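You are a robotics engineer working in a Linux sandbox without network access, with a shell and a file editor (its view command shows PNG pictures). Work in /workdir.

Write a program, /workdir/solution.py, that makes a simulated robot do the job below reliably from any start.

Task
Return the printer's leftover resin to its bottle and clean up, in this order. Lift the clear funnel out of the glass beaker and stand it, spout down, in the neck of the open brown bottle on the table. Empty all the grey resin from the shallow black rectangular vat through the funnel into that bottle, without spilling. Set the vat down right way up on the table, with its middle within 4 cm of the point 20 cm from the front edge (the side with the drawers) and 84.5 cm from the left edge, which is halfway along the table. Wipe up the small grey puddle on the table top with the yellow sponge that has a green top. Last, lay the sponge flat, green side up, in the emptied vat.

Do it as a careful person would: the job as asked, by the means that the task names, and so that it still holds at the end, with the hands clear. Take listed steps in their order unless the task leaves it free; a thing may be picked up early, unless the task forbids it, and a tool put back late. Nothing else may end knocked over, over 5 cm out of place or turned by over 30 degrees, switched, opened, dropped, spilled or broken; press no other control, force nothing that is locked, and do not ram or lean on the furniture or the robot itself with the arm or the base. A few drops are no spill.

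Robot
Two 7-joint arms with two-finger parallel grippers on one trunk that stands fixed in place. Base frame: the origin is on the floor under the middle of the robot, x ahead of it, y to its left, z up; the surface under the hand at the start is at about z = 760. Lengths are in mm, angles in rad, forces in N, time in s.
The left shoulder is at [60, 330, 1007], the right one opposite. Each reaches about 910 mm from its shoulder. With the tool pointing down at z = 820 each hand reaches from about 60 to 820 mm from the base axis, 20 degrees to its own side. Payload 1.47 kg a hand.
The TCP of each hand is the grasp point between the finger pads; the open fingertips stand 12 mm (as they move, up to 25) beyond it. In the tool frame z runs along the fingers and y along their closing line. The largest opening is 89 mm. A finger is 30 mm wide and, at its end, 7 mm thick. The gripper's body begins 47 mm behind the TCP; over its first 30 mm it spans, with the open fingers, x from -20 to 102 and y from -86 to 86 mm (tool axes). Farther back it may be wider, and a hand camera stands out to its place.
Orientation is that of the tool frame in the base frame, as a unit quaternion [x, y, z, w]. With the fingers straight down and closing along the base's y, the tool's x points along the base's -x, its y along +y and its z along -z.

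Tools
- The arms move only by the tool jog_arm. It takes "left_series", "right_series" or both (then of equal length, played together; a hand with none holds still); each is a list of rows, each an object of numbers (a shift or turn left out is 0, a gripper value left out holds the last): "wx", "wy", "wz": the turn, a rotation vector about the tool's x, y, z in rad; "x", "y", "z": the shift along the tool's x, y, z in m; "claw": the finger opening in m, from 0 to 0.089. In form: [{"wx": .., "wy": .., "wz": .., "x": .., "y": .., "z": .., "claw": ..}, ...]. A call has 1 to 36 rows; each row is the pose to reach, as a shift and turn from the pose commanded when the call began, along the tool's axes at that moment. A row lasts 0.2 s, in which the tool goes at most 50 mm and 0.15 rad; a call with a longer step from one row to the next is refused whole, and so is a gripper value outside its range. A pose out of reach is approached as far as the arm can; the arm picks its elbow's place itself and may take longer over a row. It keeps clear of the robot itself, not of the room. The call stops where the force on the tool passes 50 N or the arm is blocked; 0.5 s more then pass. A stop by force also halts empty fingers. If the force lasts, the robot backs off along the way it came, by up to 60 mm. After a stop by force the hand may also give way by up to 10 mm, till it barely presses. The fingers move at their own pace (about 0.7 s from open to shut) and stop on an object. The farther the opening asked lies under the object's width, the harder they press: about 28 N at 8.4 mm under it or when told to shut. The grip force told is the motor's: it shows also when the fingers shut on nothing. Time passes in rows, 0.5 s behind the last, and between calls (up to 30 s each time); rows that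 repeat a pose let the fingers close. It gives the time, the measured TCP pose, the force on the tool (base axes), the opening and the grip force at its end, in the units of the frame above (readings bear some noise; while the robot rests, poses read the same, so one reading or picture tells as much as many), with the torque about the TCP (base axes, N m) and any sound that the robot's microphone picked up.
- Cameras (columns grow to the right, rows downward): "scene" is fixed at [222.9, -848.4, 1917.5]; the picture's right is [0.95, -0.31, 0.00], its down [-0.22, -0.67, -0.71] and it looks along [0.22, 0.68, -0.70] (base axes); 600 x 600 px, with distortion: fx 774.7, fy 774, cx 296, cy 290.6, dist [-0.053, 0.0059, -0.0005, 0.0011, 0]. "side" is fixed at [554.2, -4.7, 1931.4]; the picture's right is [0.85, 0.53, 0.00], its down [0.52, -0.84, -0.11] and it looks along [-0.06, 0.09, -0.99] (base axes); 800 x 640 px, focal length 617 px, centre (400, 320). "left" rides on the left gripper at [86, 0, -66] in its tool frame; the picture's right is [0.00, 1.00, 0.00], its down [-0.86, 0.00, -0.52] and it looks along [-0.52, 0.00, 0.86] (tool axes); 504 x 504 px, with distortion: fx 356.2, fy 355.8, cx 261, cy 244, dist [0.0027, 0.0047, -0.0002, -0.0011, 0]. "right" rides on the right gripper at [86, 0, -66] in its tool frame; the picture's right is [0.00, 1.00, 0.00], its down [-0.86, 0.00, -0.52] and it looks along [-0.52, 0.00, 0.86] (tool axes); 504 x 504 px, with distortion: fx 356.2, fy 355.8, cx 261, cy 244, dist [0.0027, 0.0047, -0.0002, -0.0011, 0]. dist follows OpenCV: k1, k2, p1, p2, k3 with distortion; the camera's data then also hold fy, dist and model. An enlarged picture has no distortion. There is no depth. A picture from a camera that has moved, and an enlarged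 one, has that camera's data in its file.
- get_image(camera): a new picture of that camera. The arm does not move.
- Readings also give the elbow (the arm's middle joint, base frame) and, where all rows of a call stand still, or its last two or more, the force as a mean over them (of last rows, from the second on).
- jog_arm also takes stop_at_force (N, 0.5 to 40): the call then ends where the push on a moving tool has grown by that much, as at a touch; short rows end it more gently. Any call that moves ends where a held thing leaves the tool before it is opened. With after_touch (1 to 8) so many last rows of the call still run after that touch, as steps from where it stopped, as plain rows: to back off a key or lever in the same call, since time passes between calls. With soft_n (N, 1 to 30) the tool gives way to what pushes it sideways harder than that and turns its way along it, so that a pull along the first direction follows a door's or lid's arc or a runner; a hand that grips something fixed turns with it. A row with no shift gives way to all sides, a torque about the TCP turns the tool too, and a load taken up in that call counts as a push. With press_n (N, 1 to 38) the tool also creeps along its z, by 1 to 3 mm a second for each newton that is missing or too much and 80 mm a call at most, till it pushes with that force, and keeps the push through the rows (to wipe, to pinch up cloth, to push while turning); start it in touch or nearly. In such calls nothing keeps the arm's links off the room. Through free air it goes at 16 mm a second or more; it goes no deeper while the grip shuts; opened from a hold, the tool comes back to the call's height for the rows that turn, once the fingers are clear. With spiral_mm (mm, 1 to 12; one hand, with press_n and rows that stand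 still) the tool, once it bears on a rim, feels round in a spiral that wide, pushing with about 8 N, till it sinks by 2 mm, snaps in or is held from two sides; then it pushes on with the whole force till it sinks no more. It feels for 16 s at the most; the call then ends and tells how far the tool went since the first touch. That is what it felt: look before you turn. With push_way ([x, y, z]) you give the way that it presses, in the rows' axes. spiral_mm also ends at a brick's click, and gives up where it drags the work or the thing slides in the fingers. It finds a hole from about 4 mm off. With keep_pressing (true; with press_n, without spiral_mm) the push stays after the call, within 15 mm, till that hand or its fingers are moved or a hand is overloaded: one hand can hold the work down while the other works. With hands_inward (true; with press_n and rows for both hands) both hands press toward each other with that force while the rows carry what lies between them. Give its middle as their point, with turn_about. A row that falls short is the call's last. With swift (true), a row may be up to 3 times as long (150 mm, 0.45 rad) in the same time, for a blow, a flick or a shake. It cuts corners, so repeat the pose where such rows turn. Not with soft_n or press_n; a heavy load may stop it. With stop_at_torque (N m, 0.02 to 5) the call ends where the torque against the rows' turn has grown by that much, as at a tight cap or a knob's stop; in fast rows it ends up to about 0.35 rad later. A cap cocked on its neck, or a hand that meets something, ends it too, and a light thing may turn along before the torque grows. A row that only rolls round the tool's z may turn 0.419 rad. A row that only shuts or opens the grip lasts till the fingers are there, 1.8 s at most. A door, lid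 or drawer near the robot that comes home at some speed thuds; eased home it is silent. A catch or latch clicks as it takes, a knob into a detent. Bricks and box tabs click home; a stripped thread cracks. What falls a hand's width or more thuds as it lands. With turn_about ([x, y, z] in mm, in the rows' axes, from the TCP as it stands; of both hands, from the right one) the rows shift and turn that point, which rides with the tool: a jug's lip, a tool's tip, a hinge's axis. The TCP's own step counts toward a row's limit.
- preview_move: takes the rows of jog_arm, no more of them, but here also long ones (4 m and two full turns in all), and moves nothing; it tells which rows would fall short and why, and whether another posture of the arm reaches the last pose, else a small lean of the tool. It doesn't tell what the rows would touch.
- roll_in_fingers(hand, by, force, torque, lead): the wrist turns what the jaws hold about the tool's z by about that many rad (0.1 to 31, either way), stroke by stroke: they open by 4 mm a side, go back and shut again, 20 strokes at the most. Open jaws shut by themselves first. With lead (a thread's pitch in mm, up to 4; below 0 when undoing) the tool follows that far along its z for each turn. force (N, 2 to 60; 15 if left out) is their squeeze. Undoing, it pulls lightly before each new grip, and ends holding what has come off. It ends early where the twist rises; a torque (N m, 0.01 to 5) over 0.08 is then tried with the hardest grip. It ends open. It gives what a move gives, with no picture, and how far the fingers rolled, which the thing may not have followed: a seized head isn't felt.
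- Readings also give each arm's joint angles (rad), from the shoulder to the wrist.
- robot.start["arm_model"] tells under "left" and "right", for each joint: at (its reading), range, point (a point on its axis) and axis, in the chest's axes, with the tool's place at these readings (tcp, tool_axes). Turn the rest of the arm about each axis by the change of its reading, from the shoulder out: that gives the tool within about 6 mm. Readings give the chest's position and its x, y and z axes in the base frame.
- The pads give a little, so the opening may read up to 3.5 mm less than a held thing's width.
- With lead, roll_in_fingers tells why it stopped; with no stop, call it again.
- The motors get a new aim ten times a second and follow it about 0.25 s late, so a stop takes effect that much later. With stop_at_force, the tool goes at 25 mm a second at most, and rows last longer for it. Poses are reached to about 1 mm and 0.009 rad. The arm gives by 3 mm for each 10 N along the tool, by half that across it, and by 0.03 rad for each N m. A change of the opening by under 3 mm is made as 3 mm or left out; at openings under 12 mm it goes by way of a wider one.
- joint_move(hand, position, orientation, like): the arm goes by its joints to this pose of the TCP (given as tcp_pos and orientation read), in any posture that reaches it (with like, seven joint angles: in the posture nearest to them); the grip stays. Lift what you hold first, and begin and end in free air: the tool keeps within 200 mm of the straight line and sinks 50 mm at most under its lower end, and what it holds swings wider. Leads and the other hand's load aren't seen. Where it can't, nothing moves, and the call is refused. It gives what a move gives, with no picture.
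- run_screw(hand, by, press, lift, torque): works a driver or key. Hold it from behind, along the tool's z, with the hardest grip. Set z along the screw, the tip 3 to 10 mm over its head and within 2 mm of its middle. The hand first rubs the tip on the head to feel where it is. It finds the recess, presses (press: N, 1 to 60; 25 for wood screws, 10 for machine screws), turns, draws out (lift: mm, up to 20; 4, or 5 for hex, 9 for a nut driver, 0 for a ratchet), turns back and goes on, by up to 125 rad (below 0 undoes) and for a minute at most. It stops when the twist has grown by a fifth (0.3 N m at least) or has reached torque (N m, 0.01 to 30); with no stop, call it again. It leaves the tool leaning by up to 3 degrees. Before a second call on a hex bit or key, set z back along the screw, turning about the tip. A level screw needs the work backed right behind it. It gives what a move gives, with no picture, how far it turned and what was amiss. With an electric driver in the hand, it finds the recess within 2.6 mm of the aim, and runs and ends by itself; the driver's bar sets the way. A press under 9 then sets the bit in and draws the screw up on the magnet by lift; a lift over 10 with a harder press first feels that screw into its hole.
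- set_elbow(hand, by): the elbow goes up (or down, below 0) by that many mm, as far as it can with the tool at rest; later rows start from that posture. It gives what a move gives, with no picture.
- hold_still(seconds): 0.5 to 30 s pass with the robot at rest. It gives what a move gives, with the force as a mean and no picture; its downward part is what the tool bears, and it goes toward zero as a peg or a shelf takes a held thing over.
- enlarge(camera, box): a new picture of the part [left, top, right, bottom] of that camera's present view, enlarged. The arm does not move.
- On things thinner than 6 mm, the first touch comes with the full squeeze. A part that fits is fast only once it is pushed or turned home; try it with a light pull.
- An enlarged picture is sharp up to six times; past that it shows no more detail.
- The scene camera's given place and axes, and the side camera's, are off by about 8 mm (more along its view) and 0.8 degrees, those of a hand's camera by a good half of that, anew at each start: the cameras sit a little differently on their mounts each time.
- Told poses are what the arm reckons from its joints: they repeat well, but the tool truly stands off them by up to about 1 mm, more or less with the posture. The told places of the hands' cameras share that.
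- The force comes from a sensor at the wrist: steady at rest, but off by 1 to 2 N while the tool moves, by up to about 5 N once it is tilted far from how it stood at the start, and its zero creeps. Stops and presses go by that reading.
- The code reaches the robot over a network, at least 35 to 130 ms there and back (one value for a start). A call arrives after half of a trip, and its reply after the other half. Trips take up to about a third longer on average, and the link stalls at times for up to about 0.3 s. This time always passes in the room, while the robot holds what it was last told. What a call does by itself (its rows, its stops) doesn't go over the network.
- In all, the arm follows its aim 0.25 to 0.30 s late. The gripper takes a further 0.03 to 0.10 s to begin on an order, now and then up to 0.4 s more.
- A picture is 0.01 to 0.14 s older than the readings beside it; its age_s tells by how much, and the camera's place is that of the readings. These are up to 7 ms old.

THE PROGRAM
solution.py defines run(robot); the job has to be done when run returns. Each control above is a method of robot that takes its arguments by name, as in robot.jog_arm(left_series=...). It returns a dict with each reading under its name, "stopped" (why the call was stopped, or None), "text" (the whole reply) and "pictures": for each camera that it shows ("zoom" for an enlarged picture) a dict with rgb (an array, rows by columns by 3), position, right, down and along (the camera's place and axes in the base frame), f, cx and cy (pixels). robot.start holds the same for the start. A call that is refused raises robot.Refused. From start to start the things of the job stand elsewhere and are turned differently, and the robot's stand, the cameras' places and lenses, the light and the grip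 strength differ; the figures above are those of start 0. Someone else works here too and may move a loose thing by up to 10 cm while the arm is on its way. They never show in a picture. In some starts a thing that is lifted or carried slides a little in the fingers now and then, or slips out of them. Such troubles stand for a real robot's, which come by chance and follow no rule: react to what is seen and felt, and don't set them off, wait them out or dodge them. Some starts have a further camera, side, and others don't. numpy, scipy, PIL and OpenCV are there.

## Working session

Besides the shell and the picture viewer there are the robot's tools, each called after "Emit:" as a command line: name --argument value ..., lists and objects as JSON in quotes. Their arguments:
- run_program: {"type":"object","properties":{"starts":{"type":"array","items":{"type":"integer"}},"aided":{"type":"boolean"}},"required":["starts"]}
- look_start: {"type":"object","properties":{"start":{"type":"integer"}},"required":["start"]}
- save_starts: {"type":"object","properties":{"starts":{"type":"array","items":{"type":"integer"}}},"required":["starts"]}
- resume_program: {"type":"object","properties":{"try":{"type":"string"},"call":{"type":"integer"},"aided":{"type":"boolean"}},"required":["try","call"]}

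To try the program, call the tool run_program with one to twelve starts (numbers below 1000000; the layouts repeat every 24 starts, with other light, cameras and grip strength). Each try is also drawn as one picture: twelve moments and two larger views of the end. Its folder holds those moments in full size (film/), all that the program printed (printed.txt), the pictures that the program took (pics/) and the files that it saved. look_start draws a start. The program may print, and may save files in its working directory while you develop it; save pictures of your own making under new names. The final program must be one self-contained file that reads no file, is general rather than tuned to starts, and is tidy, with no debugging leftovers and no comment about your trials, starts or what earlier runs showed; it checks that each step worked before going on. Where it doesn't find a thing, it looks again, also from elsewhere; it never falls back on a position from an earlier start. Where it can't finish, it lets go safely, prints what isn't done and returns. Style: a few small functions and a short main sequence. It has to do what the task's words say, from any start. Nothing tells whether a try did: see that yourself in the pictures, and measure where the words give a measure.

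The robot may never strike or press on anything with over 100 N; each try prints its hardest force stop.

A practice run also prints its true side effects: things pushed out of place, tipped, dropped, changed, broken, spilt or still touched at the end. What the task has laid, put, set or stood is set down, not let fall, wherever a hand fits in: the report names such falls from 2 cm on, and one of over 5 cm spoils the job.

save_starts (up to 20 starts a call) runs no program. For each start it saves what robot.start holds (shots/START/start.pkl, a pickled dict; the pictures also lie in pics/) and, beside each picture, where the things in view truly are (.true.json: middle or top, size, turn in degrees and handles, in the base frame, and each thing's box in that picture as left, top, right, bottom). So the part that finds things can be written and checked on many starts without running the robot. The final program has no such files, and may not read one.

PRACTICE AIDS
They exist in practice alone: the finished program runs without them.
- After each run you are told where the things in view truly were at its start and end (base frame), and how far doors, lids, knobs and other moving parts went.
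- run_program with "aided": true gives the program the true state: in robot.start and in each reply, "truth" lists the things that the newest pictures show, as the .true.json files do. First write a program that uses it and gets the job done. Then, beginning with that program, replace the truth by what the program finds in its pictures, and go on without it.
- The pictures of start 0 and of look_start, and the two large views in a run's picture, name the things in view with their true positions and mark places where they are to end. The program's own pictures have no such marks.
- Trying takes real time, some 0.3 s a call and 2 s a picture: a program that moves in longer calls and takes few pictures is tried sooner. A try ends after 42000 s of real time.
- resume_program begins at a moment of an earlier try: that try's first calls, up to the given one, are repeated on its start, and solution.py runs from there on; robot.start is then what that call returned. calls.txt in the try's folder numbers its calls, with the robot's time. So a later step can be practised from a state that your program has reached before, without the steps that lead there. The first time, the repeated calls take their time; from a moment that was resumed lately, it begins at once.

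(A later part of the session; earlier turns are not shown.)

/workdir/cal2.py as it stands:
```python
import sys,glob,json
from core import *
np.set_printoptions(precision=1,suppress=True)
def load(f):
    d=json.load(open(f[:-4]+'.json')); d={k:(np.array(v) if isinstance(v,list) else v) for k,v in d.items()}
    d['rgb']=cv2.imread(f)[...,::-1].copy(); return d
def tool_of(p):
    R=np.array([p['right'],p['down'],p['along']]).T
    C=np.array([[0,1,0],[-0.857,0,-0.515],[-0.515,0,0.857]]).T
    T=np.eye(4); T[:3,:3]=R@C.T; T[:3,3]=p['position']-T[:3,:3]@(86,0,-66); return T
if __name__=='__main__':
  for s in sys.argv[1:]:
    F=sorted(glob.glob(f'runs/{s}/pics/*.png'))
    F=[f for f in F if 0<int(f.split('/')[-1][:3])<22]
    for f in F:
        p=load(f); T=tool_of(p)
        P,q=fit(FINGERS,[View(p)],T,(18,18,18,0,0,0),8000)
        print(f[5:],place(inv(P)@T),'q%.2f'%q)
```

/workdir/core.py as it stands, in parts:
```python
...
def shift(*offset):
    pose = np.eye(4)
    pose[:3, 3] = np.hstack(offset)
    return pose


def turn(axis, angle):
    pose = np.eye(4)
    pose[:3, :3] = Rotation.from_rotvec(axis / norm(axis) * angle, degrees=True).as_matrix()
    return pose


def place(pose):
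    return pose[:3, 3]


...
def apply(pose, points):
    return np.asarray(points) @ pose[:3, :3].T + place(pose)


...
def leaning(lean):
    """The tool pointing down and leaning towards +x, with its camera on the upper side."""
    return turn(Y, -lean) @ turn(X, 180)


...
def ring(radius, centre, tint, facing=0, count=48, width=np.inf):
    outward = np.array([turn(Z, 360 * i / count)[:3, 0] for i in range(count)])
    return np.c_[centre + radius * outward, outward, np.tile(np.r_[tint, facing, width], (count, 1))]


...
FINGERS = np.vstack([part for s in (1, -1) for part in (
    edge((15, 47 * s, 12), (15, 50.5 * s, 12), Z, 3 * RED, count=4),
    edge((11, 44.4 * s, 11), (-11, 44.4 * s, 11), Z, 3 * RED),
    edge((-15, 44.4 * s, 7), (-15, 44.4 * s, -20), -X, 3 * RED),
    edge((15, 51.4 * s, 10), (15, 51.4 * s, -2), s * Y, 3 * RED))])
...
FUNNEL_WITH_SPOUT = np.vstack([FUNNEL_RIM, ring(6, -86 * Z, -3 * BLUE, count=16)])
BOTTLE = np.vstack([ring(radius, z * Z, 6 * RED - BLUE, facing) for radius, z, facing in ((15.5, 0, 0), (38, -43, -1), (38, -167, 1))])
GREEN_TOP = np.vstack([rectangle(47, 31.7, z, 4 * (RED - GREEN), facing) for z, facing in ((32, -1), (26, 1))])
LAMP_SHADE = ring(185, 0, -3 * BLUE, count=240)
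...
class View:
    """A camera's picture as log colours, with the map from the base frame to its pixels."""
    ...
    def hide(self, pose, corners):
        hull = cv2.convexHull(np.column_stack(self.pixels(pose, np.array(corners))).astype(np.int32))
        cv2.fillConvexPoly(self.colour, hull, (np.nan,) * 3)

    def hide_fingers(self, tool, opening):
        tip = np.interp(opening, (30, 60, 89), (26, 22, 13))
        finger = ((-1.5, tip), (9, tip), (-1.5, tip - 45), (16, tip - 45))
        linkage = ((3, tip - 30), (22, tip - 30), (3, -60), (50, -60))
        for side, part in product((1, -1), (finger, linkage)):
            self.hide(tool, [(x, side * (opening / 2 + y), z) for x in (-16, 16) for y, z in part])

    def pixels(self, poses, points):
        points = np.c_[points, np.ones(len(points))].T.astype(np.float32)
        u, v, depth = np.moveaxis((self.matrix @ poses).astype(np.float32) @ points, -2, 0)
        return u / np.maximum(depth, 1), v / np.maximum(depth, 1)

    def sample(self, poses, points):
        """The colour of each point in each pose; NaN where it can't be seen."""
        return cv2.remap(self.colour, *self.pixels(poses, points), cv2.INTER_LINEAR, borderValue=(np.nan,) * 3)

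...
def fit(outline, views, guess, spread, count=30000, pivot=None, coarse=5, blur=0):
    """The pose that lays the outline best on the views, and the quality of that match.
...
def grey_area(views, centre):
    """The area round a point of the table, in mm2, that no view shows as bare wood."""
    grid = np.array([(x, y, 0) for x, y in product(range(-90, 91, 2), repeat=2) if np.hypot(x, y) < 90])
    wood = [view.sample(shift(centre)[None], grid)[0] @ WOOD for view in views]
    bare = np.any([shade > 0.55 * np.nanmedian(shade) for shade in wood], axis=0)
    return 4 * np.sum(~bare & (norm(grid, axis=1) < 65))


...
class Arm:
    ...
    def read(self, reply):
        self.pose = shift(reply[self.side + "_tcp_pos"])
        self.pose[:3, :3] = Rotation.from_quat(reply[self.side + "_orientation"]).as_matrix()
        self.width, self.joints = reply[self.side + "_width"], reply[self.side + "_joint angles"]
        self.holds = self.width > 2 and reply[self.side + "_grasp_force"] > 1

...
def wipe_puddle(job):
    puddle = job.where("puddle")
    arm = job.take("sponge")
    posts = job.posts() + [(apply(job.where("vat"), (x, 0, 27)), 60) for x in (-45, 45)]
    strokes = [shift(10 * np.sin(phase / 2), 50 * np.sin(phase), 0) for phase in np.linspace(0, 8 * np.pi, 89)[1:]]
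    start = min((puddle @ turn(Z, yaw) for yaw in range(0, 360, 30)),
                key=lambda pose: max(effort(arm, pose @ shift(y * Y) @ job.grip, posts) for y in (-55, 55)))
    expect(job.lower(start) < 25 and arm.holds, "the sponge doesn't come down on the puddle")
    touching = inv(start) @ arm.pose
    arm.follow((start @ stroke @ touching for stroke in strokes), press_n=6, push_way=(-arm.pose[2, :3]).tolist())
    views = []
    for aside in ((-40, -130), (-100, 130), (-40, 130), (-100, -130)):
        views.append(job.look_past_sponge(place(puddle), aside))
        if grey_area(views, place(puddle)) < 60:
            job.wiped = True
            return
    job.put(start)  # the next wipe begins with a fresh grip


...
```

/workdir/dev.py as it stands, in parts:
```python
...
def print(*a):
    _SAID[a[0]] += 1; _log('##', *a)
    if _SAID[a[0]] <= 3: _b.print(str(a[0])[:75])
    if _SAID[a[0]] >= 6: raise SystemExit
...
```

View /workdir/v/a.png

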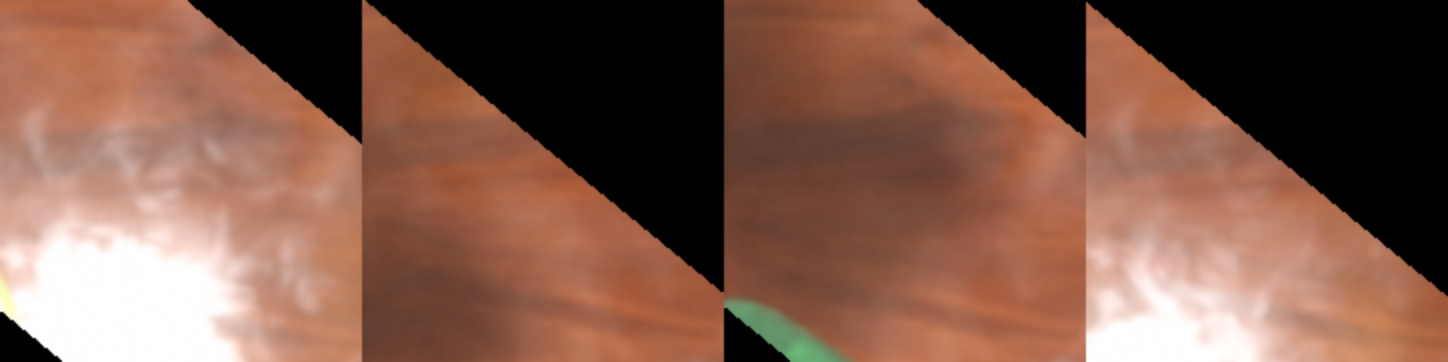

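```bash
cd /workdir && python cal2.py 030_start163; python - <<'EOF'
from core import *
from cal2 import load, tool_of
import glob
run='030_start163'
P=[load(glob.glob(f'runs/{run}/pics/{n:03d}_*.png')[0]) for n in (128,130,132,134)]
print({k:v for k,v in P[0].items() if k!='rgb'})
for n in (143,175,207):
    p=load(glob.glob(f'runs/{run}/pics/{n:03d}_*.png')[0]); T=tool_of(p)
    Q,q=fit(FINGERS,[View(p)],T,(18,18,18,0,0,0),8000); print(n,place(inv(Q)@T),q)
EOF
```

```text
030_start163/pics/009_left.png [-10.1   3.5   7.5] q0.61
030_start163/pics/011_left.png [-10.1   3.6   7.4] q0.37
030_start163/pics/014_left.png [-10.3   3.6   7.5] q0.76
030_start163/pics/018_right.png [-0.8  0.4 -2.1] q0.53
030_start163/pics/020_right.png [-1.7  0.6 -1.8] q0.62
{'position': array([ 518.3,  123.8, 1206.6]), 'right': array([-0.6, -0.8, -0. ]), 'down': array([-0.7,  0.6,  0.4]), 'along': array([-0.3,  0.2, -0.9]), 'f': 356.2, 'cx': 261.0, 'cy': 244.0, 'fy': 355.8, 'dist': array([ 0.,  0., -0., -0.,  0.]), 'model': 'radial', 'age_s': 0.101}
143 [-9.9  3.6  7. ] 0.7544906322772686
175 [-10.4   3.6   7.5] 0.7001830859061999
207 [-10.    3.6   7. ] 0.7501594836895282
```

```bash
cd /workdir && cat > wv3.py <<'EOF'
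from core import *
from cal2 import load, tool_of
import sys,glob
run='030_start163'
P=[load(glob.glob(f'runs/{run}/pics/{n:03d}_*.png')[0]) for n in (128,130,132,134)]
c=np.array([461,4,760.])
grip=shift(16*Z)@turn(X,12)@leaning(20)@shift(-25*Z)
V=[];ims=[]
for p in P:
    T=tool_of(p); v=View(p,T[:3,:3]@(-10.3,3.6,7.5)); v.hide_fingers(T,43); v.hide(T@inv(grip),list(product((-50,50),(-35,35),(-3,35)))); V.append(v)
    print(grey_area(V,c),grey_area([v],c))
    im=np.nan_to_num(np.exp(v.colour)-10).astype(np.uint8)
    for u,w in zip(*v.pixels(shift(c),ring(65,0,RED)[:,:3])): cv2.circle(im,(int(u),int(w)),1,(0,255,255),-1)
    ims.append(cv2.resize(im,(380,380)))
cv2.imwrite('v/a.png',np.hstack(ims)[...,::-1])
EOF
python wv3.py
```

```text
2324 2324
232 6536
128 128
128 6752
```

View /workdir/v/a.png

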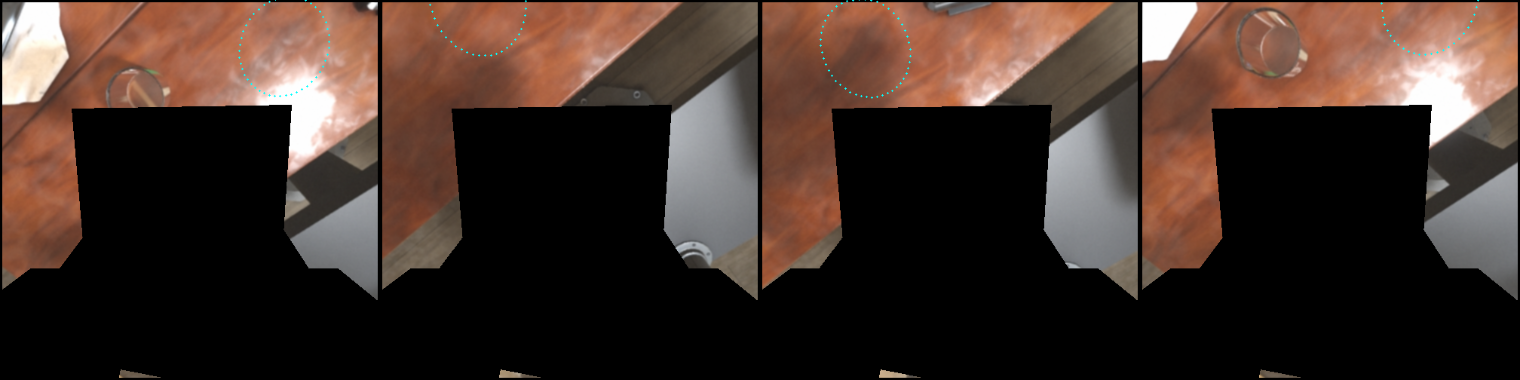

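```bash
cd /workdir && cat > wv.py <<'EOF'
from core import *
from cal2 import load, tool_of
import glob
p0=load(sorted(glob.glob('runs/030_start163/pics/128_left.png'))[0])
C=np.array([[0,1,0],[-0.857,0,-0.515],[-0.515,0,0.857]]).T
def view(T,grip,e):
    p=dict(p0); R=T[:3,:3]@C; p.update(right=R[:,0],down=R[:,1],along=R[:,2],position=apply(T,(86,0,-66)))
    v=View(p,T[:3,:3]@e); v.hide_fingers(T,43); v.hide(T@inv(grip),list(product((-50,50),(-35,35),(-3,35)))); return v
grid=np.array([(x,y,0) for x,y in product(range(-64,65,4),repeat=2) if np.hypot(x,y)<65])
G=[shift((14+15*np.sin(np.radians(abs(l)))-abs(c)/4)*Z)@turn(X,c)@leaning(l)@shift(-25*Z) for l in (-20,0,20,45) for c in (0,12,-12)]
E=[np.array(e,float) for e in ((0,0,0),(-12,5,9),(12,-5,-9),(-12,-8,-9),(12,8,9))]
for aside in ((-40,130),(-25,150),(-20,170),(-10,170),(-10,200),(10,200),(10,230),(-60,130),(-70,150)):
    T=leaning(10)@shift(*aside,-380)
    A=np.array([[np.isfinite(view(T,g,e).sample(np.eye(4)[None],grid)[0,:,0]).mean() for g in G] for e in E])
    print(aside,'min per error',np.round(A.min(1)*100,1),'mean',round(A.mean()*100,1))
EOF
python wv.py; grep -h -B1 "fit locate vat" runs/029*/log.txt runs/02[1-3]*/log.txt runs/019*/log.txt | grep -A1 look_past | grep -o 'q0.[0-9]*' | sort | tr '\n' ' '
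```

```text
(-40, 130) min per error [100.   94.6 100.   96.1 100. ] mean 99.2
(-25, 150) min per error [100.   88.9 100.   94.9 100. ] mean 99.0
(-20, 170) min per error [100.   88.2 100.   97.9 100. ] mean 99.1
(-10, 170) min per error [100.   81.8 100.   95.2 100. ] mean 98.1
(-10, 200) min per error [100.   88.8 100.  100.  100. ] mean 99.1
(10, 200) min per error [ 99.9  75.6 100.   96.3 100. ] mean 97.3
(10, 230) min per error [100.   86.2 100.  100.  100. ] mean 98.8
(-60, 130) min per error [ 93.5  85.2 100.   85.2  99.4] mean 92.6
(-70, 150) min per error [88.2 78.4 95.8 78.4 95.8] mean 87.3
q0.69 q0.70 q0.71 q0.71 q0.71 q0.71 q0.71 q0.72 q0.72 q0.72 q0.72 q0.72 q0.72 q0.72 q0.73 q0.73 q0.73 q0.73 q0.74 q0.74 q0.74 q0.75 q0.75 q0.76 q0.76 q0.78 q0.78 
```

```bash
cd /workdir && cat > ends.py <<'EOF'
import sys,glob,cv2,numpy as np
R=sorted(glob.glob(f'runs/{sys.argv[1]}_start*')); ims=[]
for r in R:
    im=cv2.imread(sorted(glob.glob(r+'/film/*.png'))[-1]); h,w=im.shape[:2]; s=400/max(h,w)
    im=cv2.resize(im,None,fx=s,fy=s,interpolation=cv2.INTER_AREA); c=np.zeros((400,400,3),np.uint8); c[:im.shape[0],:im.shape[1]]=im
    cv2.putText(c,r.split('_')[-1],(4,18),0,.6,(0,255,255),2); ims.append(c)
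while len(ims)%4: ims.append(ims[0]*0)
cv2.imwrite('v/e.png',np.vstack([np.hstack(ims[i:i+4]) for i in range(0,len(ims),4)]))
EOF
python ends.py 030
```

```text
(no output)
```

View /workdir/v/e.png

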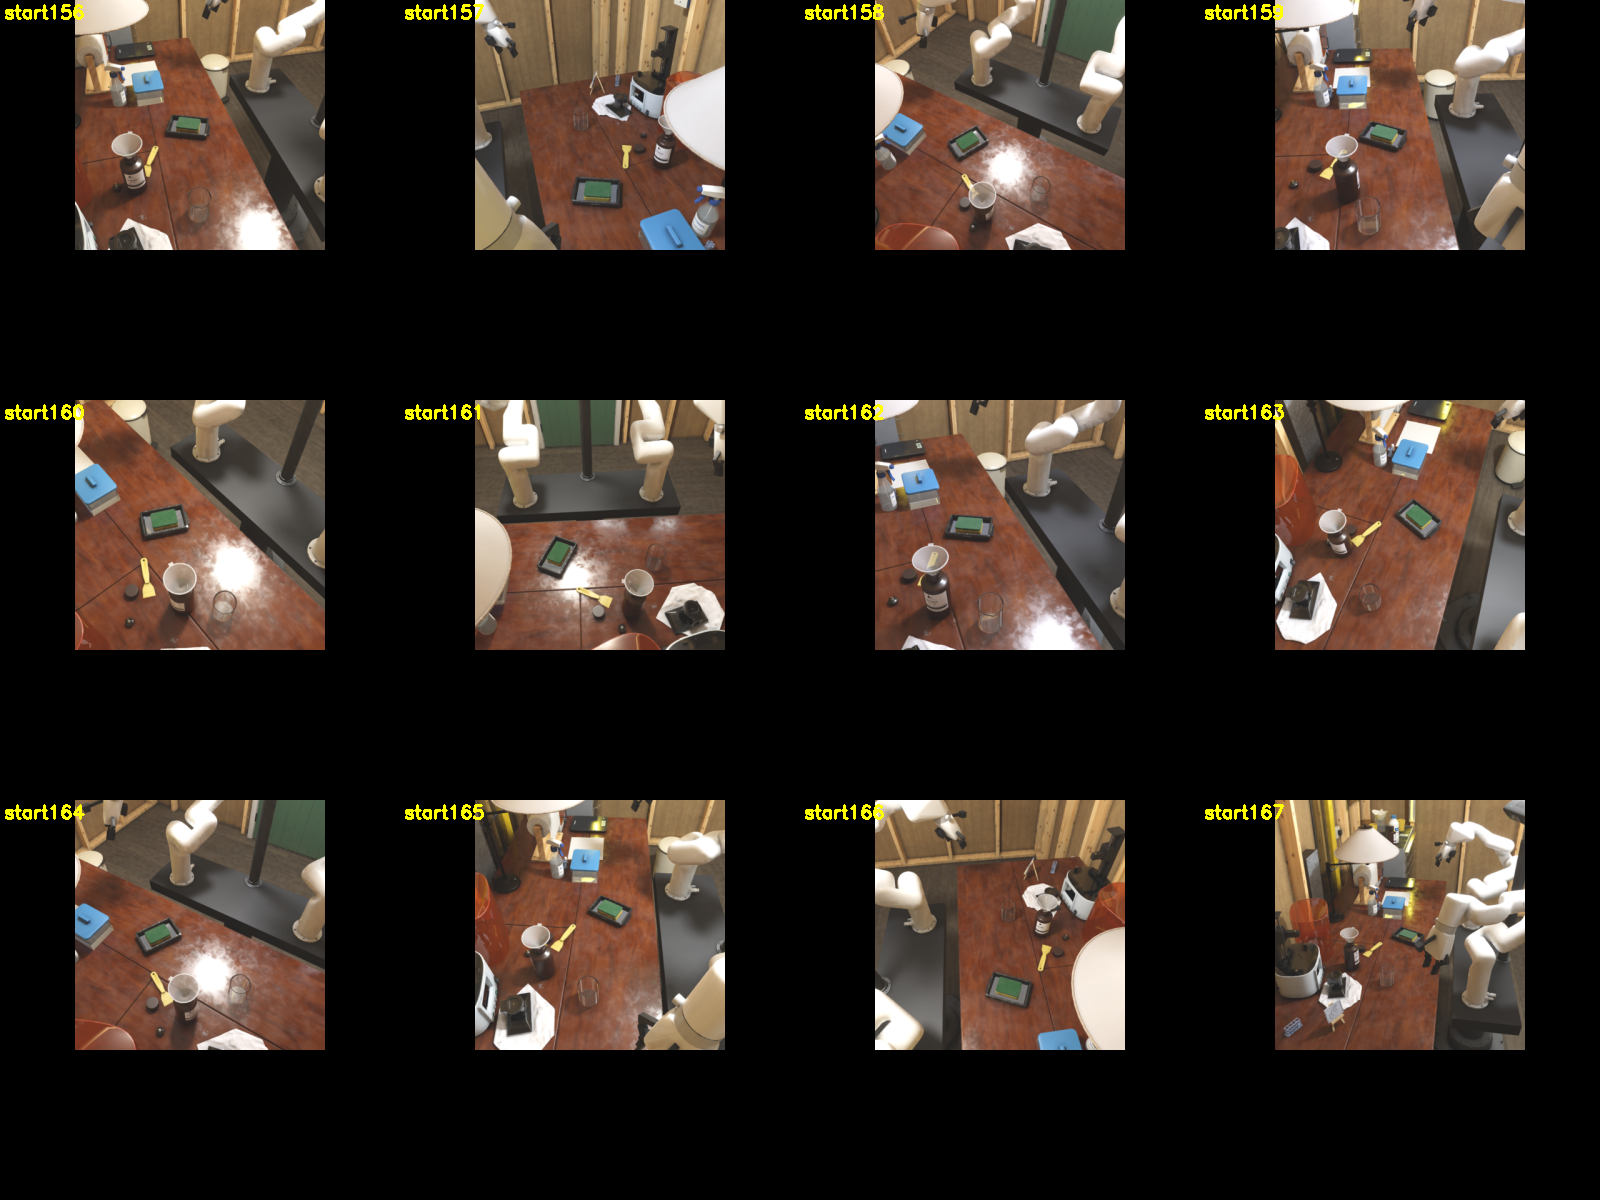

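```bash
cd /workdir && python - <<'EOF'
s=open('core.py').read()
def rep(a,b):
    global s
    assert s.count(a)==1,(s.count(a),a); s=s.replace(a,b)
rep("((-40, -130), (-100, 130), (-40, 130), (-100, -130))","((-45, -130), (-10, 170), (-45, 130), (-10, -170))")
rep('''BOTTLE = np.vstack([ring(radius, z * Z, 6 * RED - BLUE, facing) for radius, z, facing in ((15.5, 0, 0), (38, -43, -1), (38, -167, 1))])''',
'''BOTTLE = np.vstack([ring(radius, z * Z, 6 * RED - BLUE, facing)
                    for radius, z, facing in ((15.5, 0, 0), (38, -43, -1), (38, -167, 1))])''')
open('core.py','w').write(s)
w=open('wv.py').read()
w=w[:w.index('for aside in')]+'''
for pair in (((-45,130),(-10,170)),((-45,-130),(-10,-170))):
    A=np.array([[np.any([np.isfinite(view(leaning(10)@shift(*a,-380),g,e).sample(np.eye(4)[None],grid)[0,:,0]) for a in pair],axis=0).mean() for g in G] for e in E])
    print(pair,np.round(A.min(1)*100,1))
'''
open('wv4.py','w').write(w)
EOF
python wv4.py; awk 'length>130' core.py | wc -l; cp core.py solution.py; cp core.py core_031.py; rm -f log.txt; grep -nE 'open\(|pickle|truth|import' solution.py
```

```text
((-45, 130), (-10, 170)) [100.   98.7 100.   99.6 100. ]
((-45, -130), (-10, -170)) [100.   99.4 100.   93.2 100. ]
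0
6:from collections import Counter, namedtuple
7:from contextlib import suppress
8:from itertools import product
10:import cv2
11:import numpy as np
12:from numpy.linalg import inv, norm
13:from scipy.spatial.transform import Rotation
```

Emit:
run_program --starts '[168,169,170,171,172,173,174,175,176,177,178,179]'

```text
start 168: the program ran to its end; ended at 362 s after 110 calls; force stops 0; side effects: none; picture: runs/031_start168/film.png
truly, at the start (base frame, mm): funnel middle [540.0, 246.0, 831.0], turned -90.0 degrees; resin vat middle [605.0, -210.0, 773.0], turned 143.0 degrees; grey resin bottle middle [723.0, 97.0, 844.0], turned 178.0 degrees; table top top [683.0, -136.0, 760.0], turned -90.0 degrees; sponge middle [381.0, 175.0, 776.0]; vat top [605.0, -210.0, 764.0], turned 143.0 degrees
truly, at the end (base frame, mm): funnel middle [722.0, 92.0, 934.0], turned -104.0 degrees; resin vat middle [488.0, -137.0, 773.0], turned 156.0 degrees; grey resin bottle middle [723.0, 97.0, 844.0], turned 178.0 degrees; table top top [683.0, -136.0, 760.0], turned -90.0 degrees; sponge middle [491.0, -136.0, 778.0]; vat top [488.0, -137.0, 764.0], turned 156.0 degrees; wash tub lid middle [615.0, -412.0, 852.0], turned -90.0 degrees
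truly, parts that move: printer up button slides from 0 (shut) to 2 (open) mm: -0 at the start, -0 to -0 on the way, -0 at the end; printer home button slides from 0 (shut) to 2 (open) mm: -0 at the start, -0 to -0 on the way, -0 at the end; right vat clamp turns from 0 (shut) to 90 (open) degrees: 0 at the start, 0 to 0 on the way, 0 at the end; printer power switch slides from 0 (shut) to 9 (open) mm: -0 at the start, -0 to -0 on the way, -0 at the end; printer print button slides from 0 (shut) to 2 (open) mm: -0 at the start, -0 to -0 on the way, -0 at the end; printer clean button slides from 0 (shut) to 2 (open) mm: -0 at the start, -0 to -0 on the way, -0 at the end; middle table drawer slides from 0 (shut) to 330 (open) mm: 0 at the start, 0 to 0 on the way, 0 at the end; spray trigger turns from 0 (shut) to 26 (open) degrees: -0 at the start, -0 to -0 on the way, -0 at the end
Done.

start 169: the program ran to its end; ended at 361 s after 114 calls; force stops 0; side effects: none; picture: runs/031_start169/film.png
truly, at the start (base frame, mm): funnel middle [540.0, 295.0, 831.0], turned -90.0 degrees; resin vat middle [607.0, -162.0, 773.0], turned 162.0 degrees; grey resin bottle middle [783.0, -30.0, 844.0], turned 145.0 degrees; table top top [682.0, -87.0, 760.0], turned -90.0 degrees; sponge middle [684.0, 201.0, 776.0]; vat top [607.0, -162.0, 764.0], turned 162.0 degrees
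truly, at the end (base frame, mm): funnel middle [781.0, -34.0, 934.0], turned -112.0 degrees; resin vat middle [483.0, -91.0, 773.0], turned 157.0 degrees; grey resin bottle middle [783.0, -30.0, 844.0], turned 145.0 degrees; table top top [682.0, -87.0, 760.0], turned -90.0 degrees; sponge middle [485.0, -95.0, 778.0]; vat top [483.0, -91.0, 764.0], turned 157.0 degrees; wash tub lid middle [615.0, -362.0, 852.0], turned -90.0 degrees; lab beaker middle [542.0, 300.0, 807.0], turned -93.0 degrees
truly, parts that move: easel back leg turns from 0 (shut) to 34 (open) degrees: -0 at the start, -0 to -0 on the way, -0 at the end; lamp swing arm turns from 0 (shut) to 80 (open) degrees: 80 at the start, 80 to 80 on the way, 80 at the end; right vat clamp turns from 0 (shut) to 90 (open) degrees: 0 at the start, 0 to 0 on the way, 0 at the end; printer power switch slides from 0 (shut) to 9 (open) mm: -0 at the start, -0 to -0 on the way, -0 at the end; spray trigger turns from 0 (shut) to 26 (open) degrees: -0 at the start, -0 to -0 on the way, -0 at the end; lamp button slides from 0 (shut) to 2 (open) mm: -0 at the start, -0 to -0 on the way, -0 at the end; printer print button slides from 0 (shut) to 2 (open) mm: -0 at the start, -0 to -0 on the way, -0 at the end; printer clean button slides from 0 (shut) to 2 (open) mm: -0 at the start, -0 to -0 on the way, -0 at the end
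Done.

start 170: the program ran to its end; ended at 362 s after 112 calls; force stops 0; side effects: none; picture: runs/031_start170/film.png
truly, at the start (base frame, mm): funnel middle [490.0, 295.0, 831.0], turned -90.0 degrees; resin bottle top [658.0, 220.0, 764.0], turned 98.0 degrees; resin vat middle [508.0, -155.0, 773.0], turned 108.0 degrees; grey resin bottle middle [658.0, 220.0, 844.0], turned 98.0 degrees; table top top [632.0, -87.0, 760.0], turned -90.0 degrees; sponge middle [520.0, 180.0, 776.0]; vat top [508.0, -155.0, 764.0], turned 108.0 degrees
truly, at the end (base frame, mm): funnel middle [657.0, 216.0, 934.0], turned -100.0 degrees; resin bottle top [658.0, 220.0, 764.0], turned 98.0 degrees; resin vat middle [432.0, -92.0, 773.0], turned 156.0 degrees; grey resin bottle middle [658.0, 220.0, 844.0], turned 98.0 degrees; table top top [632.0, -87.0, 760.0], turned -90.0 degrees; sponge middle [436.0, -91.0, 778.0]; vat top [432.0, -92.0, 764.0], turned 156.0 degrees; wash tub lid middle [565.0, -362.0, 852.0], turned -90.0 degrees; lab beaker middle [491.0, 300.0, 807.0], turned -95.0 degrees; alcohol wash tub middle [565.0, -362.0, 802.0], turned -90.0 degrees
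truly, parts that move: spray trigger turns from 0 (shut) to 26 (open) degrees: -0 at the start, -0 to -0 on the way, -0 at the end; lamp swing arm turns from 0 (shut) to 80 (open) degrees: 80 at the start, 80 to 80 on the way, 80 at the end; left table drawer slides from 0 (shut) to 330 (open) mm: 0 at the start, 0 to 0 on the way, 0 at the end; right vat clamp turns from 0 (shut) to 90 (open) degrees: 0 at the start, 0 to 0 on the way, 0 at the end; printer power switch slides from 0 (shut) to 9 (open) mm: -0 at the start, -0 to -0 on the way, -0 at the end; printer print button slides from 0 (shut) to 2 (open) mm: -0 at the start, -0 to -0 on the way, -0 at the end; middle table drawer slides from 0 (shut) to 330 (open) mm: 0 at the start, 0 to 0 on the way, 0 at the end; left vat clamp turns from 0 (shut) to 90 (open) degrees: 0 at the start, 0 to 0 on the way, 0 at the end
Done.

start 171: the program ran to its end; ended at 349 s after 111 calls; force stops 0; side effects: none; picture: runs/031_start171/film.png
truly, at the start (base frame, mm): funnel middle [440.0, 245.0, 831.0], turned -90.0 degrees; resin vat middle [473.0, -195.0, 773.0], turned 21.0 degrees; grey resin bottle middle [607.0, 155.0, 844.0], turned 143.0 degrees; table top top [582.0, -137.0, 760.0], turned -90.0 degrees; sponge middle [451.0, 141.0, 776.0]; vat top [473.0, -195.0, 764.0], turned 21.0 degrees; lamp swing arm middle [682.0, -370.0, 1241.0], turned to 80.0 degrees (shut 0.0, open 80.0)
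truly, at the end (base frame, mm): funnel middle [607.0, 151.0, 933.0], turned -96.0 degrees; resin vat middle [379.0, -142.0, 773.0], turned -27.0 degrees; grey resin bottle middle [607.0, 155.0, 844.0], turned 143.0 degrees; table top top [582.0, -137.0, 760.0], turned -90.0 degrees; sponge middle [383.0, -142.0, 778.0]; vat top [379.0, -142.0, 764.0], turned -27.0 degrees; wash tub lid middle [515.0, -412.0, 852.0], turned -90.0 degrees; alcohol wash tub middle [515.0, -412.0, 802.0], turned -90.0 degrees; printed plaque middle [603.0, 541.0, 844.0], turned -121.0 degrees; spray trigger middle [621.0, -366.0, 924.0], turned to -0.0 degrees (shut 0.0, open 26.0); small easel middle [602.0, 542.0, 821.0], turned -121.0 degrees; lab beaker middle [439.0, 252.0, 807.0], turned -90.0 degrees; clean paper towel middle [535.0, -628.0, 760.0], its own corners [[436.0, -526.0, 760.0], [444.0, -736.0, 760.0], [633.0, -730.0, 760.0], [626.0, -520.0, 760.0]], 100% lying open; easel back leg middle [636.0, 521.0, 819.0], turned to -0.0 degrees (shut 0.0, open 34.0)
truly, parts that move: lamp swing arm turns from 0 (shut) to 80 (open) degrees: 80 at the start, 80 to 80 on the way, 80 at the end; easel back leg turns from 0 (shut) to 34 (open) degrees: -0 at the start, -0 to -0 on the way, -0 at the end; spray trigger turns from 0 (shut) to 26 (open) degrees: -0 at the start, -0 to -0 on the way, -0 at the end; right vat clamp turns from 0 (shut) to 90 (open) degrees: 0 at the start, 0 to 0 on the way, 0 at the end; printer carriage slides from -88 (shut) to 55 (open) mm: -0 at the start, -0 to -0 on the way, -0 at the end; printer power switch slides from 0 (shut) to 9 (open) mm: -0 at the start, -0 to -0 on the way, -0 at the end; printer print button slides from 0 (shut) to 2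 (open) mm: -0 at the start, -0 to -0 on the way, -0 at the end; printer clean button slides from 0 (shut) to 2 (open) mm: -0 at the start, -0 to -0 on the way, -0 at the end
Done.

start 172: the program ran to its end; ended at 599 s after 179 calls; force stops 0; side effects: none; picture: runs/031_start172/film.png
truly, at the start (base frame, mm): funnel middle [540.0, 295.0, 831.0], turned -90.0 degrees; resin vat middle [568.0, -165.0, 773.0], turned -159.0 degrees; grey resin bottle middle [693.0, 205.0, 844.0], turned 31.0 degrees; table top top [682.0, -87.0, 760.0], turned -90.0 degrees; sponge middle [431.0, 306.0, 776.0]; vat top [568.0, -165.0, 764.0], turned -159.0 degrees
truly, at the end (base frame, mm): funnel middle [693.0, 200.0, 933.0], turned -97.0 degrees; resin vat middle [488.0, -86.0, 773.0], turned 157.0 degrees; grey resin bottle middle [693.0, 205.0, 844.0], turned 31.0 degrees; table top top [682.0, -87.0, 760.0], turned -90.0 degrees; sponge middle [485.0, -88.0, 778.0]; vat top [488.0, -86.0, 764.0], turned 157.0 degrees; wash tub lid middle [615.0, -362.0, 852.0], turned -90.0 degrees; lab beaker middle [540.0, 302.0, 807.0], turned -90.0 degrees
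truly, parts that move: spray trigger turns from 0 (shut) to 26 (open) degrees: -0 at the start, -0 to -0 on the way, -0 at the end; printer up button slides from 0 (shut) to 2 (open) mm: -0 at the start, -0 to -0 on the way, -0 at the end; printer home button slides from 0 (shut) to 2 (open) mm: -0 at the start, -0 to -0 on the way, -0 at the end; printer power switch slides from 0 (shut) to 9 (open) mm: -0 at the start, -0 to -0 on the way, -0 at the end; printer print button slides from 0 (shut) to 2 (open) mm: -0 at the start, -0 to -0 on the way, -0 at the end; printer clean button slides from 0 (shut) to 2 (open) mm: -0 at the start, -0 to -0 on the way, -0 at the end; right vat clamp turns from 0 (shut) to 90 (open) degrees: 0 at the start, 0 to 0 on the way, 0 at the end; lamp swing arm turns from 0 (shut) to 80 (open) degrees: 80 at the start, 80 to 80 on the way, 80 at the end
Looking again: stopped in row 10 (left hand): the held thing left the tool; the commanded pose is now the measured one
Looking again: the vat has slid in the fingers
Done.

start 173: the program ran to its end; ended at 363 s after 112 calls; force stops 0; side effects: none; picture: runs/031_start173/film.png
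truly, at the start (base frame, mm): funnel middle [540.0, 245.0, 831.0], turned -90.0 degrees; resin bottle top [707.0, 156.0, 764.0], turned -12.0 degrees; resin vat middle [529.0, -221.0, 773.0], turned -86.0 degrees; grey resin bottle middle [707.0, 156.0, 844.0], turned -12.0 degrees; table top top [682.0, -137.0, 760.0], turned -90.0 degrees; sponge middle [405.0, 202.0, 776.0]; vat top [529.0, -221.0, 764.0], turned -86.0 degrees
truly, at the end (base frame, mm): funnel middle [707.0, 151.0, 934.0], turned -92.0 degrees; resin bottle top [707.0, 156.0, 764.0], turned -12.0 degrees; resin vat middle [482.0, -139.0, 773.0], turned -24.0 degrees; grey resin bottle middle [707.0, 156.0, 844.0], turned -12.0 degrees; table top top [682.0, -137.0, 760.0], turned -90.0 degrees; sponge middle [481.0, -138.0, 778.0]; vat top [482.0, -139.0, 764.0], turned -24.0 degrees; wash tub lid middle [615.0, -412.0, 852.0], turned -90.0 degrees
truly, parts that move: easel back leg turns from 0 (shut) to 34 (open) degrees: -0 at the start, -0 to -0 on the way, -0 at the end; right vat clamp turns from 0 (shut) to 90 (open) degrees: 0 at the start, 0 to 0 on the way, 0 at the end; printer power switch slides from 0 (shut) to 9 (open) mm: -0 at the start, -0 to -0 on the way, -0 at the end; printer print button slides from 0 (shut) to 2 (open) mm: -0 at the start, -0 to -0 on the way, -0 at the end; spray trigger turns from 0 (shut) to 26 (open) degrees: -0 at the start, -0 to -0 on the way, -0 at the end; lamp swing arm turns from 0 (shut) to 80 (open) degrees: 80 at the start, 80 to 80 on the way, 80 at the end; printer clean button slides from 0 (shut) to 2 (open) mm: -0 at the start, -0 to -0 on the way, -0 at the end; left vat clamp turns from 0 (shut) to 90 (open) degrees: 0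 at the start, 0 to 0 on the way, 0 at the end
Done.

start 174: the program ran to its end; ended at 368 s after 115 calls; force stops 0; side effects: none; picture: runs/031_start174/film.png
truly, at the start (base frame, mm): funnel middle [490.0, 295.0, 831.0], turned -90.0 degrees; resin bottle top [644.0, 199.0, 764.0], turned -5.0 degrees; resin vat middle [532.0, -140.0, 773.0], turned 20.0 degrees; grey resin bottle middle [644.0, 199.0, 844.0], turned -5.0 degrees; table top top [632.0, -87.0, 760.0], turned -90.0 degrees; sponge middle [330.0, 272.0, 776.0]; vat top [532.0, -140.0, 764.0], turned 20.0 degrees; lab beaker middle [490.0, 302.0, 807.0], turned -90.0 degrees
truly, at the end (base frame, mm): funnel middle [643.0, 195.0, 934.0], turned -103.0 degrees; resin bottle top [644.0, 199.0, 764.0], turned -5.0 degrees; resin vat middle [435.0, -88.0, 773.0], turned -24.0 degrees; grey resin bottle middle [644.0, 199.0, 844.0], turned -5.0 degrees; table top top [632.0, -87.0, 760.0], turned -90.0 degrees; sponge middle [433.0, -91.0, 778.0]; vat top [435.0, -88.0, 764.0], turned -24.0 degrees; wash tub lid middle [565.0, -362.0, 852.0], turned -90.0 degrees; lab beaker middle [489.0, 301.0, 807.0], turned -92.0 degrees; alcohol wash tub middle [565.0, -362.0, 802.0], turned -90.0 degrees
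truly, parts that move: spray trigger turns from 0 (shut) to 26 (open) degrees: -0 at the start, -0 to -0 on the way, -0 at the end; lamp swing arm turns from 0 (shut) to 80 (open) degrees: 80 at the start, 80 to 80 on the way, 80 at the end; left table drawer slides from 0 (shut) to 330 (open) mm: 0 at the start, 0 to 0 on the way, 0 at the end; easel back leg turns from 0 (shut) to 34 (open) degrees: -0 at the start, -0 to -0 on the way, -0 at the end; printer power switch slides from 0 (shut) to 9 (open) mm: -0 at the start, -0 to -0 on the way, -0 at the end; printer print button slides from 0 (shut) to 2 (open) mm: -0 at the start, -0 to -0 on the way, -0 at the end; printer clean button slides from 0 (shut) to 2 (open) mm: -0 at the start, -0 to -0 on the way, -0 at the end; right vat clamp turns from 0 (shut) to 90 (open) degrees: 0 at the start, 0 to 0 on the way, 0 at the end
Done.

start 175: the program ran to its end; ended at 570 s after 170 calls; force stops 0; side effects: none; picture: runs/031_start175/film.png
truly, at the start (base frame, mm): funnel middle [440.0, 245.0, 831.0], turned -90.0 degrees; resin vat middle [495.0, -201.0, 773.0], turned 44.0 degrees; grey resin bottle middle [610.0, 158.0, 844.0], turned -106.0 degrees; table top top [582.0, -137.0, 760.0], turned -90.0 degrees; sponge middle [459.0, 30.0, 776.0]; vat top [495.0, -201.0, 764.0], turned 44.0 degrees
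truly, at the end (base frame, mm): funnel middle [610.0, 153.0, 934.0], turned -93.0 degrees; resin vat middle [392.0, -143.0, 773.0], turned 153.0 degrees; grey resin bottle middle [610.0, 158.0, 844.0], turned -106.0 degrees; table top top [582.0, -137.0, 760.0], turned -90.0 degrees; sponge middle [397.0, -140.0, 778.0]; vat top [392.0, -143.0, 764.0], turned 153.0 degrees; wash tub lid middle [515.0, -412.0, 852.0], turned -90.0 degrees; alcohol wash tub middle [515.0, -412.0, 802.0], turned -90.0 degrees; spray trigger middle [621.0, -366.0, 924.0], turned to -0.0 degrees (shut 0.0, open 26.0); lab beaker middle [438.0, 252.0, 807.0], turned -90.0 degrees; small easel middle [602.0, 542.0, 821.0], turned -121.0 degrees; clean paper towel middle [535.0, -628.0, 760.0], its own corners [[436.0, -526.0, 760.0], [444.0, -736.0, 760.0], [633.0, -730.0, 760.0], [626.0, -520.0, 760.0]], 100% lying open
truly, parts that move: easel back leg turns from 0 (shut) to 34 (open) degrees: -0 at the start, -0 to -0 on the way, -0 at the end; spray trigger turns from 0 (shut) to 26 (open) degrees: -0 at the start, -0 to -0 on the way, -0 at the end; right vat clamp turns from 0 (shut) to 90 (open) degrees: 0 at the start, 0 to 0 on the way, 0 at the end; printer carriage slides from -88 (shut) to 55 (open) mm: -0 at the start, -0 to -0 on the way, -0 at the end; printer power switch slides from 0 (shut) to 9 (open) mm: -0 at the start, -0 to -0 on the way, -0 at the end; lamp swing arm turns from 0 (shut) to 80 (open) degrees: 80 at the start, 80 to 80 on the way, 80 at the end; printer up button slides from 0 (shut) to 2 (open) mm: -0 at the start, -0 to -0 on the way, -0 at the end; printer print button slides from 0 (shut) to 2 (open) mm: -0 at the start, -0 to -0 on the way, -0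 at the end
Looking again: stopped in row 9 (left hand): the held thing left the tool; the commanded pose is now the measured one
Looking again: stopped in row 9 (left hand): the held thing left the tool; the commanded pose is now the measured one
Done.

start 176: the program ran to its end; ended at 370 s after 115 calls; force stops 0; side effects: none; picture: runs/031_start176/film.png
truly, at the start (base frame, mm): funnel middle [490.0, 245.0, 831.0], turned -90.0 degrees; resin vat middle [525.0, -196.0, 773.0], turned 168.0 degrees; grey resin bottle middle [637.0, 147.0, 844.0], turned 24.0 degrees; table top top [632.0, -137.0, 760.0], turned -90.0 degrees; sponge middle [334.0, 210.0, 776.0]; vat top [525.0, -196.0, 764.0], turned 168.0 degrees; lamp swing arm middle [732.0, -370.0, 1241.0], turned to 80.0 degrees (shut 0.0, open 80.0)
truly, at the end (base frame, mm): funnel middle [637.0, 143.0, 933.0], turned -96.0 degrees; resin vat middle [437.0, -138.0, 773.0], turned 155.0 degrees; grey resin bottle middle [637.0, 148.0, 844.0], turned 24.0 degrees; table top top [632.0, -137.0, 760.0], turned -90.0 degrees; sponge middle [437.0, -137.0, 778.0]; vat top [437.0, -138.0, 764.0], turned 155.0 degrees; wash tub lid middle [565.0, -412.0, 852.0], turned -90.0 degrees; alcohol wash tub middle [565.0, -412.0, 802.0], turned -90.0 degrees; lab beaker middle [489.0, 252.0, 807.0], turned -90.0 degrees
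truly, parts that move: lamp swing arm turns from 0 (shut) to 80 (open) degrees: 80 at the start, 80 to 80 on the way, 80 at the end; spray trigger turns from 0 (shut) to 26 (open) degrees: -0 at the start, -0 to -0 on the way, -0 at the end; left table drawer slides from 0 (shut) to 330 (open) mm: 0 at the start, 0 to 0 on the way, 0 at the end; printer print button slides from 0 (shut) to 2 (open) mm: -0 at the start, -0 to -0 on the way, -0 at the end; printer power switch slides from 0 (shut) to 9 (open) mm: -0 at the start, -0 to -0 on the way, -0 at the end; right vat clamp turns from 0 (shut) to 90 (open) degrees: 0 at the start, 0 to 0 on the way, 0 at the end; printer carriage slides from -88 (shut) to 55 (open) mm: -0 at the start, -0 to -0 on the way, -0 at the end
Done.

start 177: the program ran to its end; ended at 368 s after 114 calls; force stops 0; side effects: none; picture: runs/031_start177/film.png
truly, at the start (base frame, mm): funnel middle [540.0, 295.0, 831.0], turned -90.0 degrees; resin bottle top [741.0, 203.0, 764.0], turned 92.0 degrees; resin vat middle [547.0, -151.0, 773.0], turned -81.0 degrees; grey resin bottle middle [741.0, 203.0, 844.0], turned 92.0 degrees; table top top [682.0, -87.0, 760.0], turned -90.0 degrees; sponge middle [408.0, 303.0, 776.0]; vat top [547.0, -151.0, 764.0], turned -81.0 degrees
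truly, at the end (base frame, mm): funnel middle [740.0, 198.0, 934.0], turned -100.0 degrees; resin vat middle [479.0, -97.0, 773.0], turned -24.0 degrees; grey resin bottle middle [741.0, 203.0, 844.0], turned 92.0 degrees; table top top [682.0, -87.0, 760.0], turned -90.0 degrees; sponge middle [475.0, -96.0, 778.0]; vat top [479.0, -97.0, 764.0], turned -24.0 degrees; wash tub lid middle [615.0, -362.0, 852.0], turned -90.0 degrees; lab beaker middle [541.0, 301.0, 807.0], turned -92.0 degrees
truly, parts that move: spray trigger turns from 0 (shut) to 26 (open) degrees: -0 at the start, -0 to -0 on the way, -0 at the end; left table drawer slides from 0 (shut) to 330 (open) mm: 0 at the start, 0 to 0 on the way, 0 at the end; easel back leg turns from 0 (shut) to 34 (open) degrees: -0 at the start, -0 to -0 on the way, -0 at the end; right vat clamp turns from 0 (shut) to 90 (open) degrees: 0 at the start, 0 to 0 on the way, 0 at the end; printer power switch slides from 0 (shut) to 9 (open) mm: -0 at the start, -0 to -0 on the way, -0 at the end; printer print button slides from 0 (shut) to 2 (open) mm: -0 at the start, -0 to -0 on the way, -0 at the end; printer carriage slides from -88 (shut) to 55 (open) mm: -0 at the start, -0 to -0 on the way, -0 at the end; printer clean button slides from 0 (shut) to 2 (open) mm: -0 at the start, -0 to -0 on the way, -0 at the end
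Done.

start 178: the program ran to its end; ended at 360 s after 112 calls; force stops 0; side effects: none; picture: runs/031_start178/film.png
truly, at the start (base frame, mm): funnel middle [540.0, 245.0, 831.0], turned -90.0 degrees; resin bottle top [723.0, 97.0, 764.0], turned 178.0 degrees; resin vat middle [576.0, -218.0, 773.0], turned 118.0 degrees; grey resin bottle middle [723.0, 97.0, 844.0], turned 178.0 degrees; table top top [682.0, -137.0, 760.0], turned -90.0 degrees; sponge middle [570.0, 130.0, 776.0]; vat top [576.0, -218.0, 764.0], turned 118.0 degrees
truly, at the end (base frame, mm): funnel middle [722.0, 92.0, 934.0], turned -101.0 degrees; resin vat middle [482.0, -144.0, 773.0], turned 156.0 degrees; grey resin bottle middle [723.0, 97.0, 844.0], turned 178.0 degrees; table top top [682.0, -137.0, 760.0], turned -90.0 degrees; sponge middle [485.0, -144.0, 778.0]; vat top [482.0, -144.0, 764.0], turned 156.0 degrees; wash tub lid middle [615.0, -412.0, 852.0], turned -90.0 degrees
truly, parts that move: easel back leg turns from 0 (shut) to 34 (open) degrees: -0 at the start, -0 to -0 on the way, -0 at the end; right vat clamp turns from 0 (shut) to 90 (open) degrees: 0 at the start, 0 to 0 on the way, 0 at the end; printer power switch slides from 0 (shut) to 9 (open) mm: -0 at the start, -0 to -0 on the way, -0 at the end; printer print button slides from 0 (shut) to 2 (open) mm: -0 at the start, -0 to -0 on the way, -0 at the end; printer clean button slides from 0 (shut) to 2 (open) mm: -0 at the start, -0 to -0 on the way, -0 at the end; spray trigger turns from 0 (shut) to 26 (open) degrees: -0 at the start, -0 to -0 on the way, -0 at the end; lamp swing arm turns from 0 (shut) to 80 (open) degrees: 80 at the start, 80 to 80 on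 the way, 80 at the end; printer carriage slides from -88 (shut) to 55 (open) mm: -0 at the start, -0 to -0 on the way, -0 at the end
Done.

start 179: the program ran to its end; ended at 700 s after 215 calls; force stops 0; side effects: none; picture: runs/031_start179/film.png
truly, at the start (base frame, mm): funnel middle [540.0, 295.0, 831.0], turned -90.0 degrees; resin vat middle [542.0, -173.0, 773.0], turned -102.0 degrees; grey resin bottle middle [677.0, 194.0, 844.0], turned 153.0 degrees; table top top [682.0, -87.0, 760.0], turned -90.0 degrees; sponge middle [342.0, 198.0, 776.0]; vat top [542.0, -173.0, 764.0], turned -102.0 degrees
truly, at the end (base frame, mm): funnel middle [677.0, 190.0, 934.0], turned -97.0 degrees; resin vat middle [483.0, -90.0, 773.0], turned -22.0 degrees; grey resin bottle middle [677.0, 195.0, 844.0], turned 152.0 degrees; table top top [682.0, -87.0, 760.0], turned -90.0 degrees; sponge middle [487.0, -91.0, 778.0]; vat top [483.0, -90.0, 764.0], turned -22.0 degrees; wash tub lid middle [615.0, -362.0, 852.0], turned -90.0 degrees; lab beaker middle [540.0, 301.0, 807.0], turned -93.0 degrees
truly, parts that move: spray trigger turns from 0 (shut) to 26 (open) degrees: -0 at the start, -0 to -0 on the way, -0 at the end; printer up button slides from 0 (shut) to 2 (open) mm: -0 at the start, -0 to -0 on the way, -0 at the end; printer home button slides from 0 (shut) to 2 (open) mm: -0 at the start, -0 to -0 on the way, -0 at the end; printer power switch slides from 0 (shut) to 9 (open) mm: -0 at the start, -0 to -0 on the way, -0 at the end; printer print button slides from 0 (shut) to 2 (open) mm: -0 at the start, -0 to -0 on the way, -0 at the end; printer clean button slides from 0 (shut) to 2 (open) mm: -0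 at the start, -0 to -0 on the way, -0 at the end; lamp swing arm turns from 0 (shut) to 80 (open) degrees: 80 at the start, 80 to 80 on the way, 80 at the end; right vat clamp turns from 0 (shut) to 90 (open) degrees: 0 at the start, 0 to 0 on the way, 0 at the end
Looking again: stopped in row 23 (left hand): the held thing left the tool; the commanded pose is now the measured one
Looking again: stopped in row 9 (left hand): the held thing left the tool; the commanded pose is now the measured one
Looking again: stopped in row 7 (left hand): the held thing left the tool; the commanded pose is now the measured one
Done.
```

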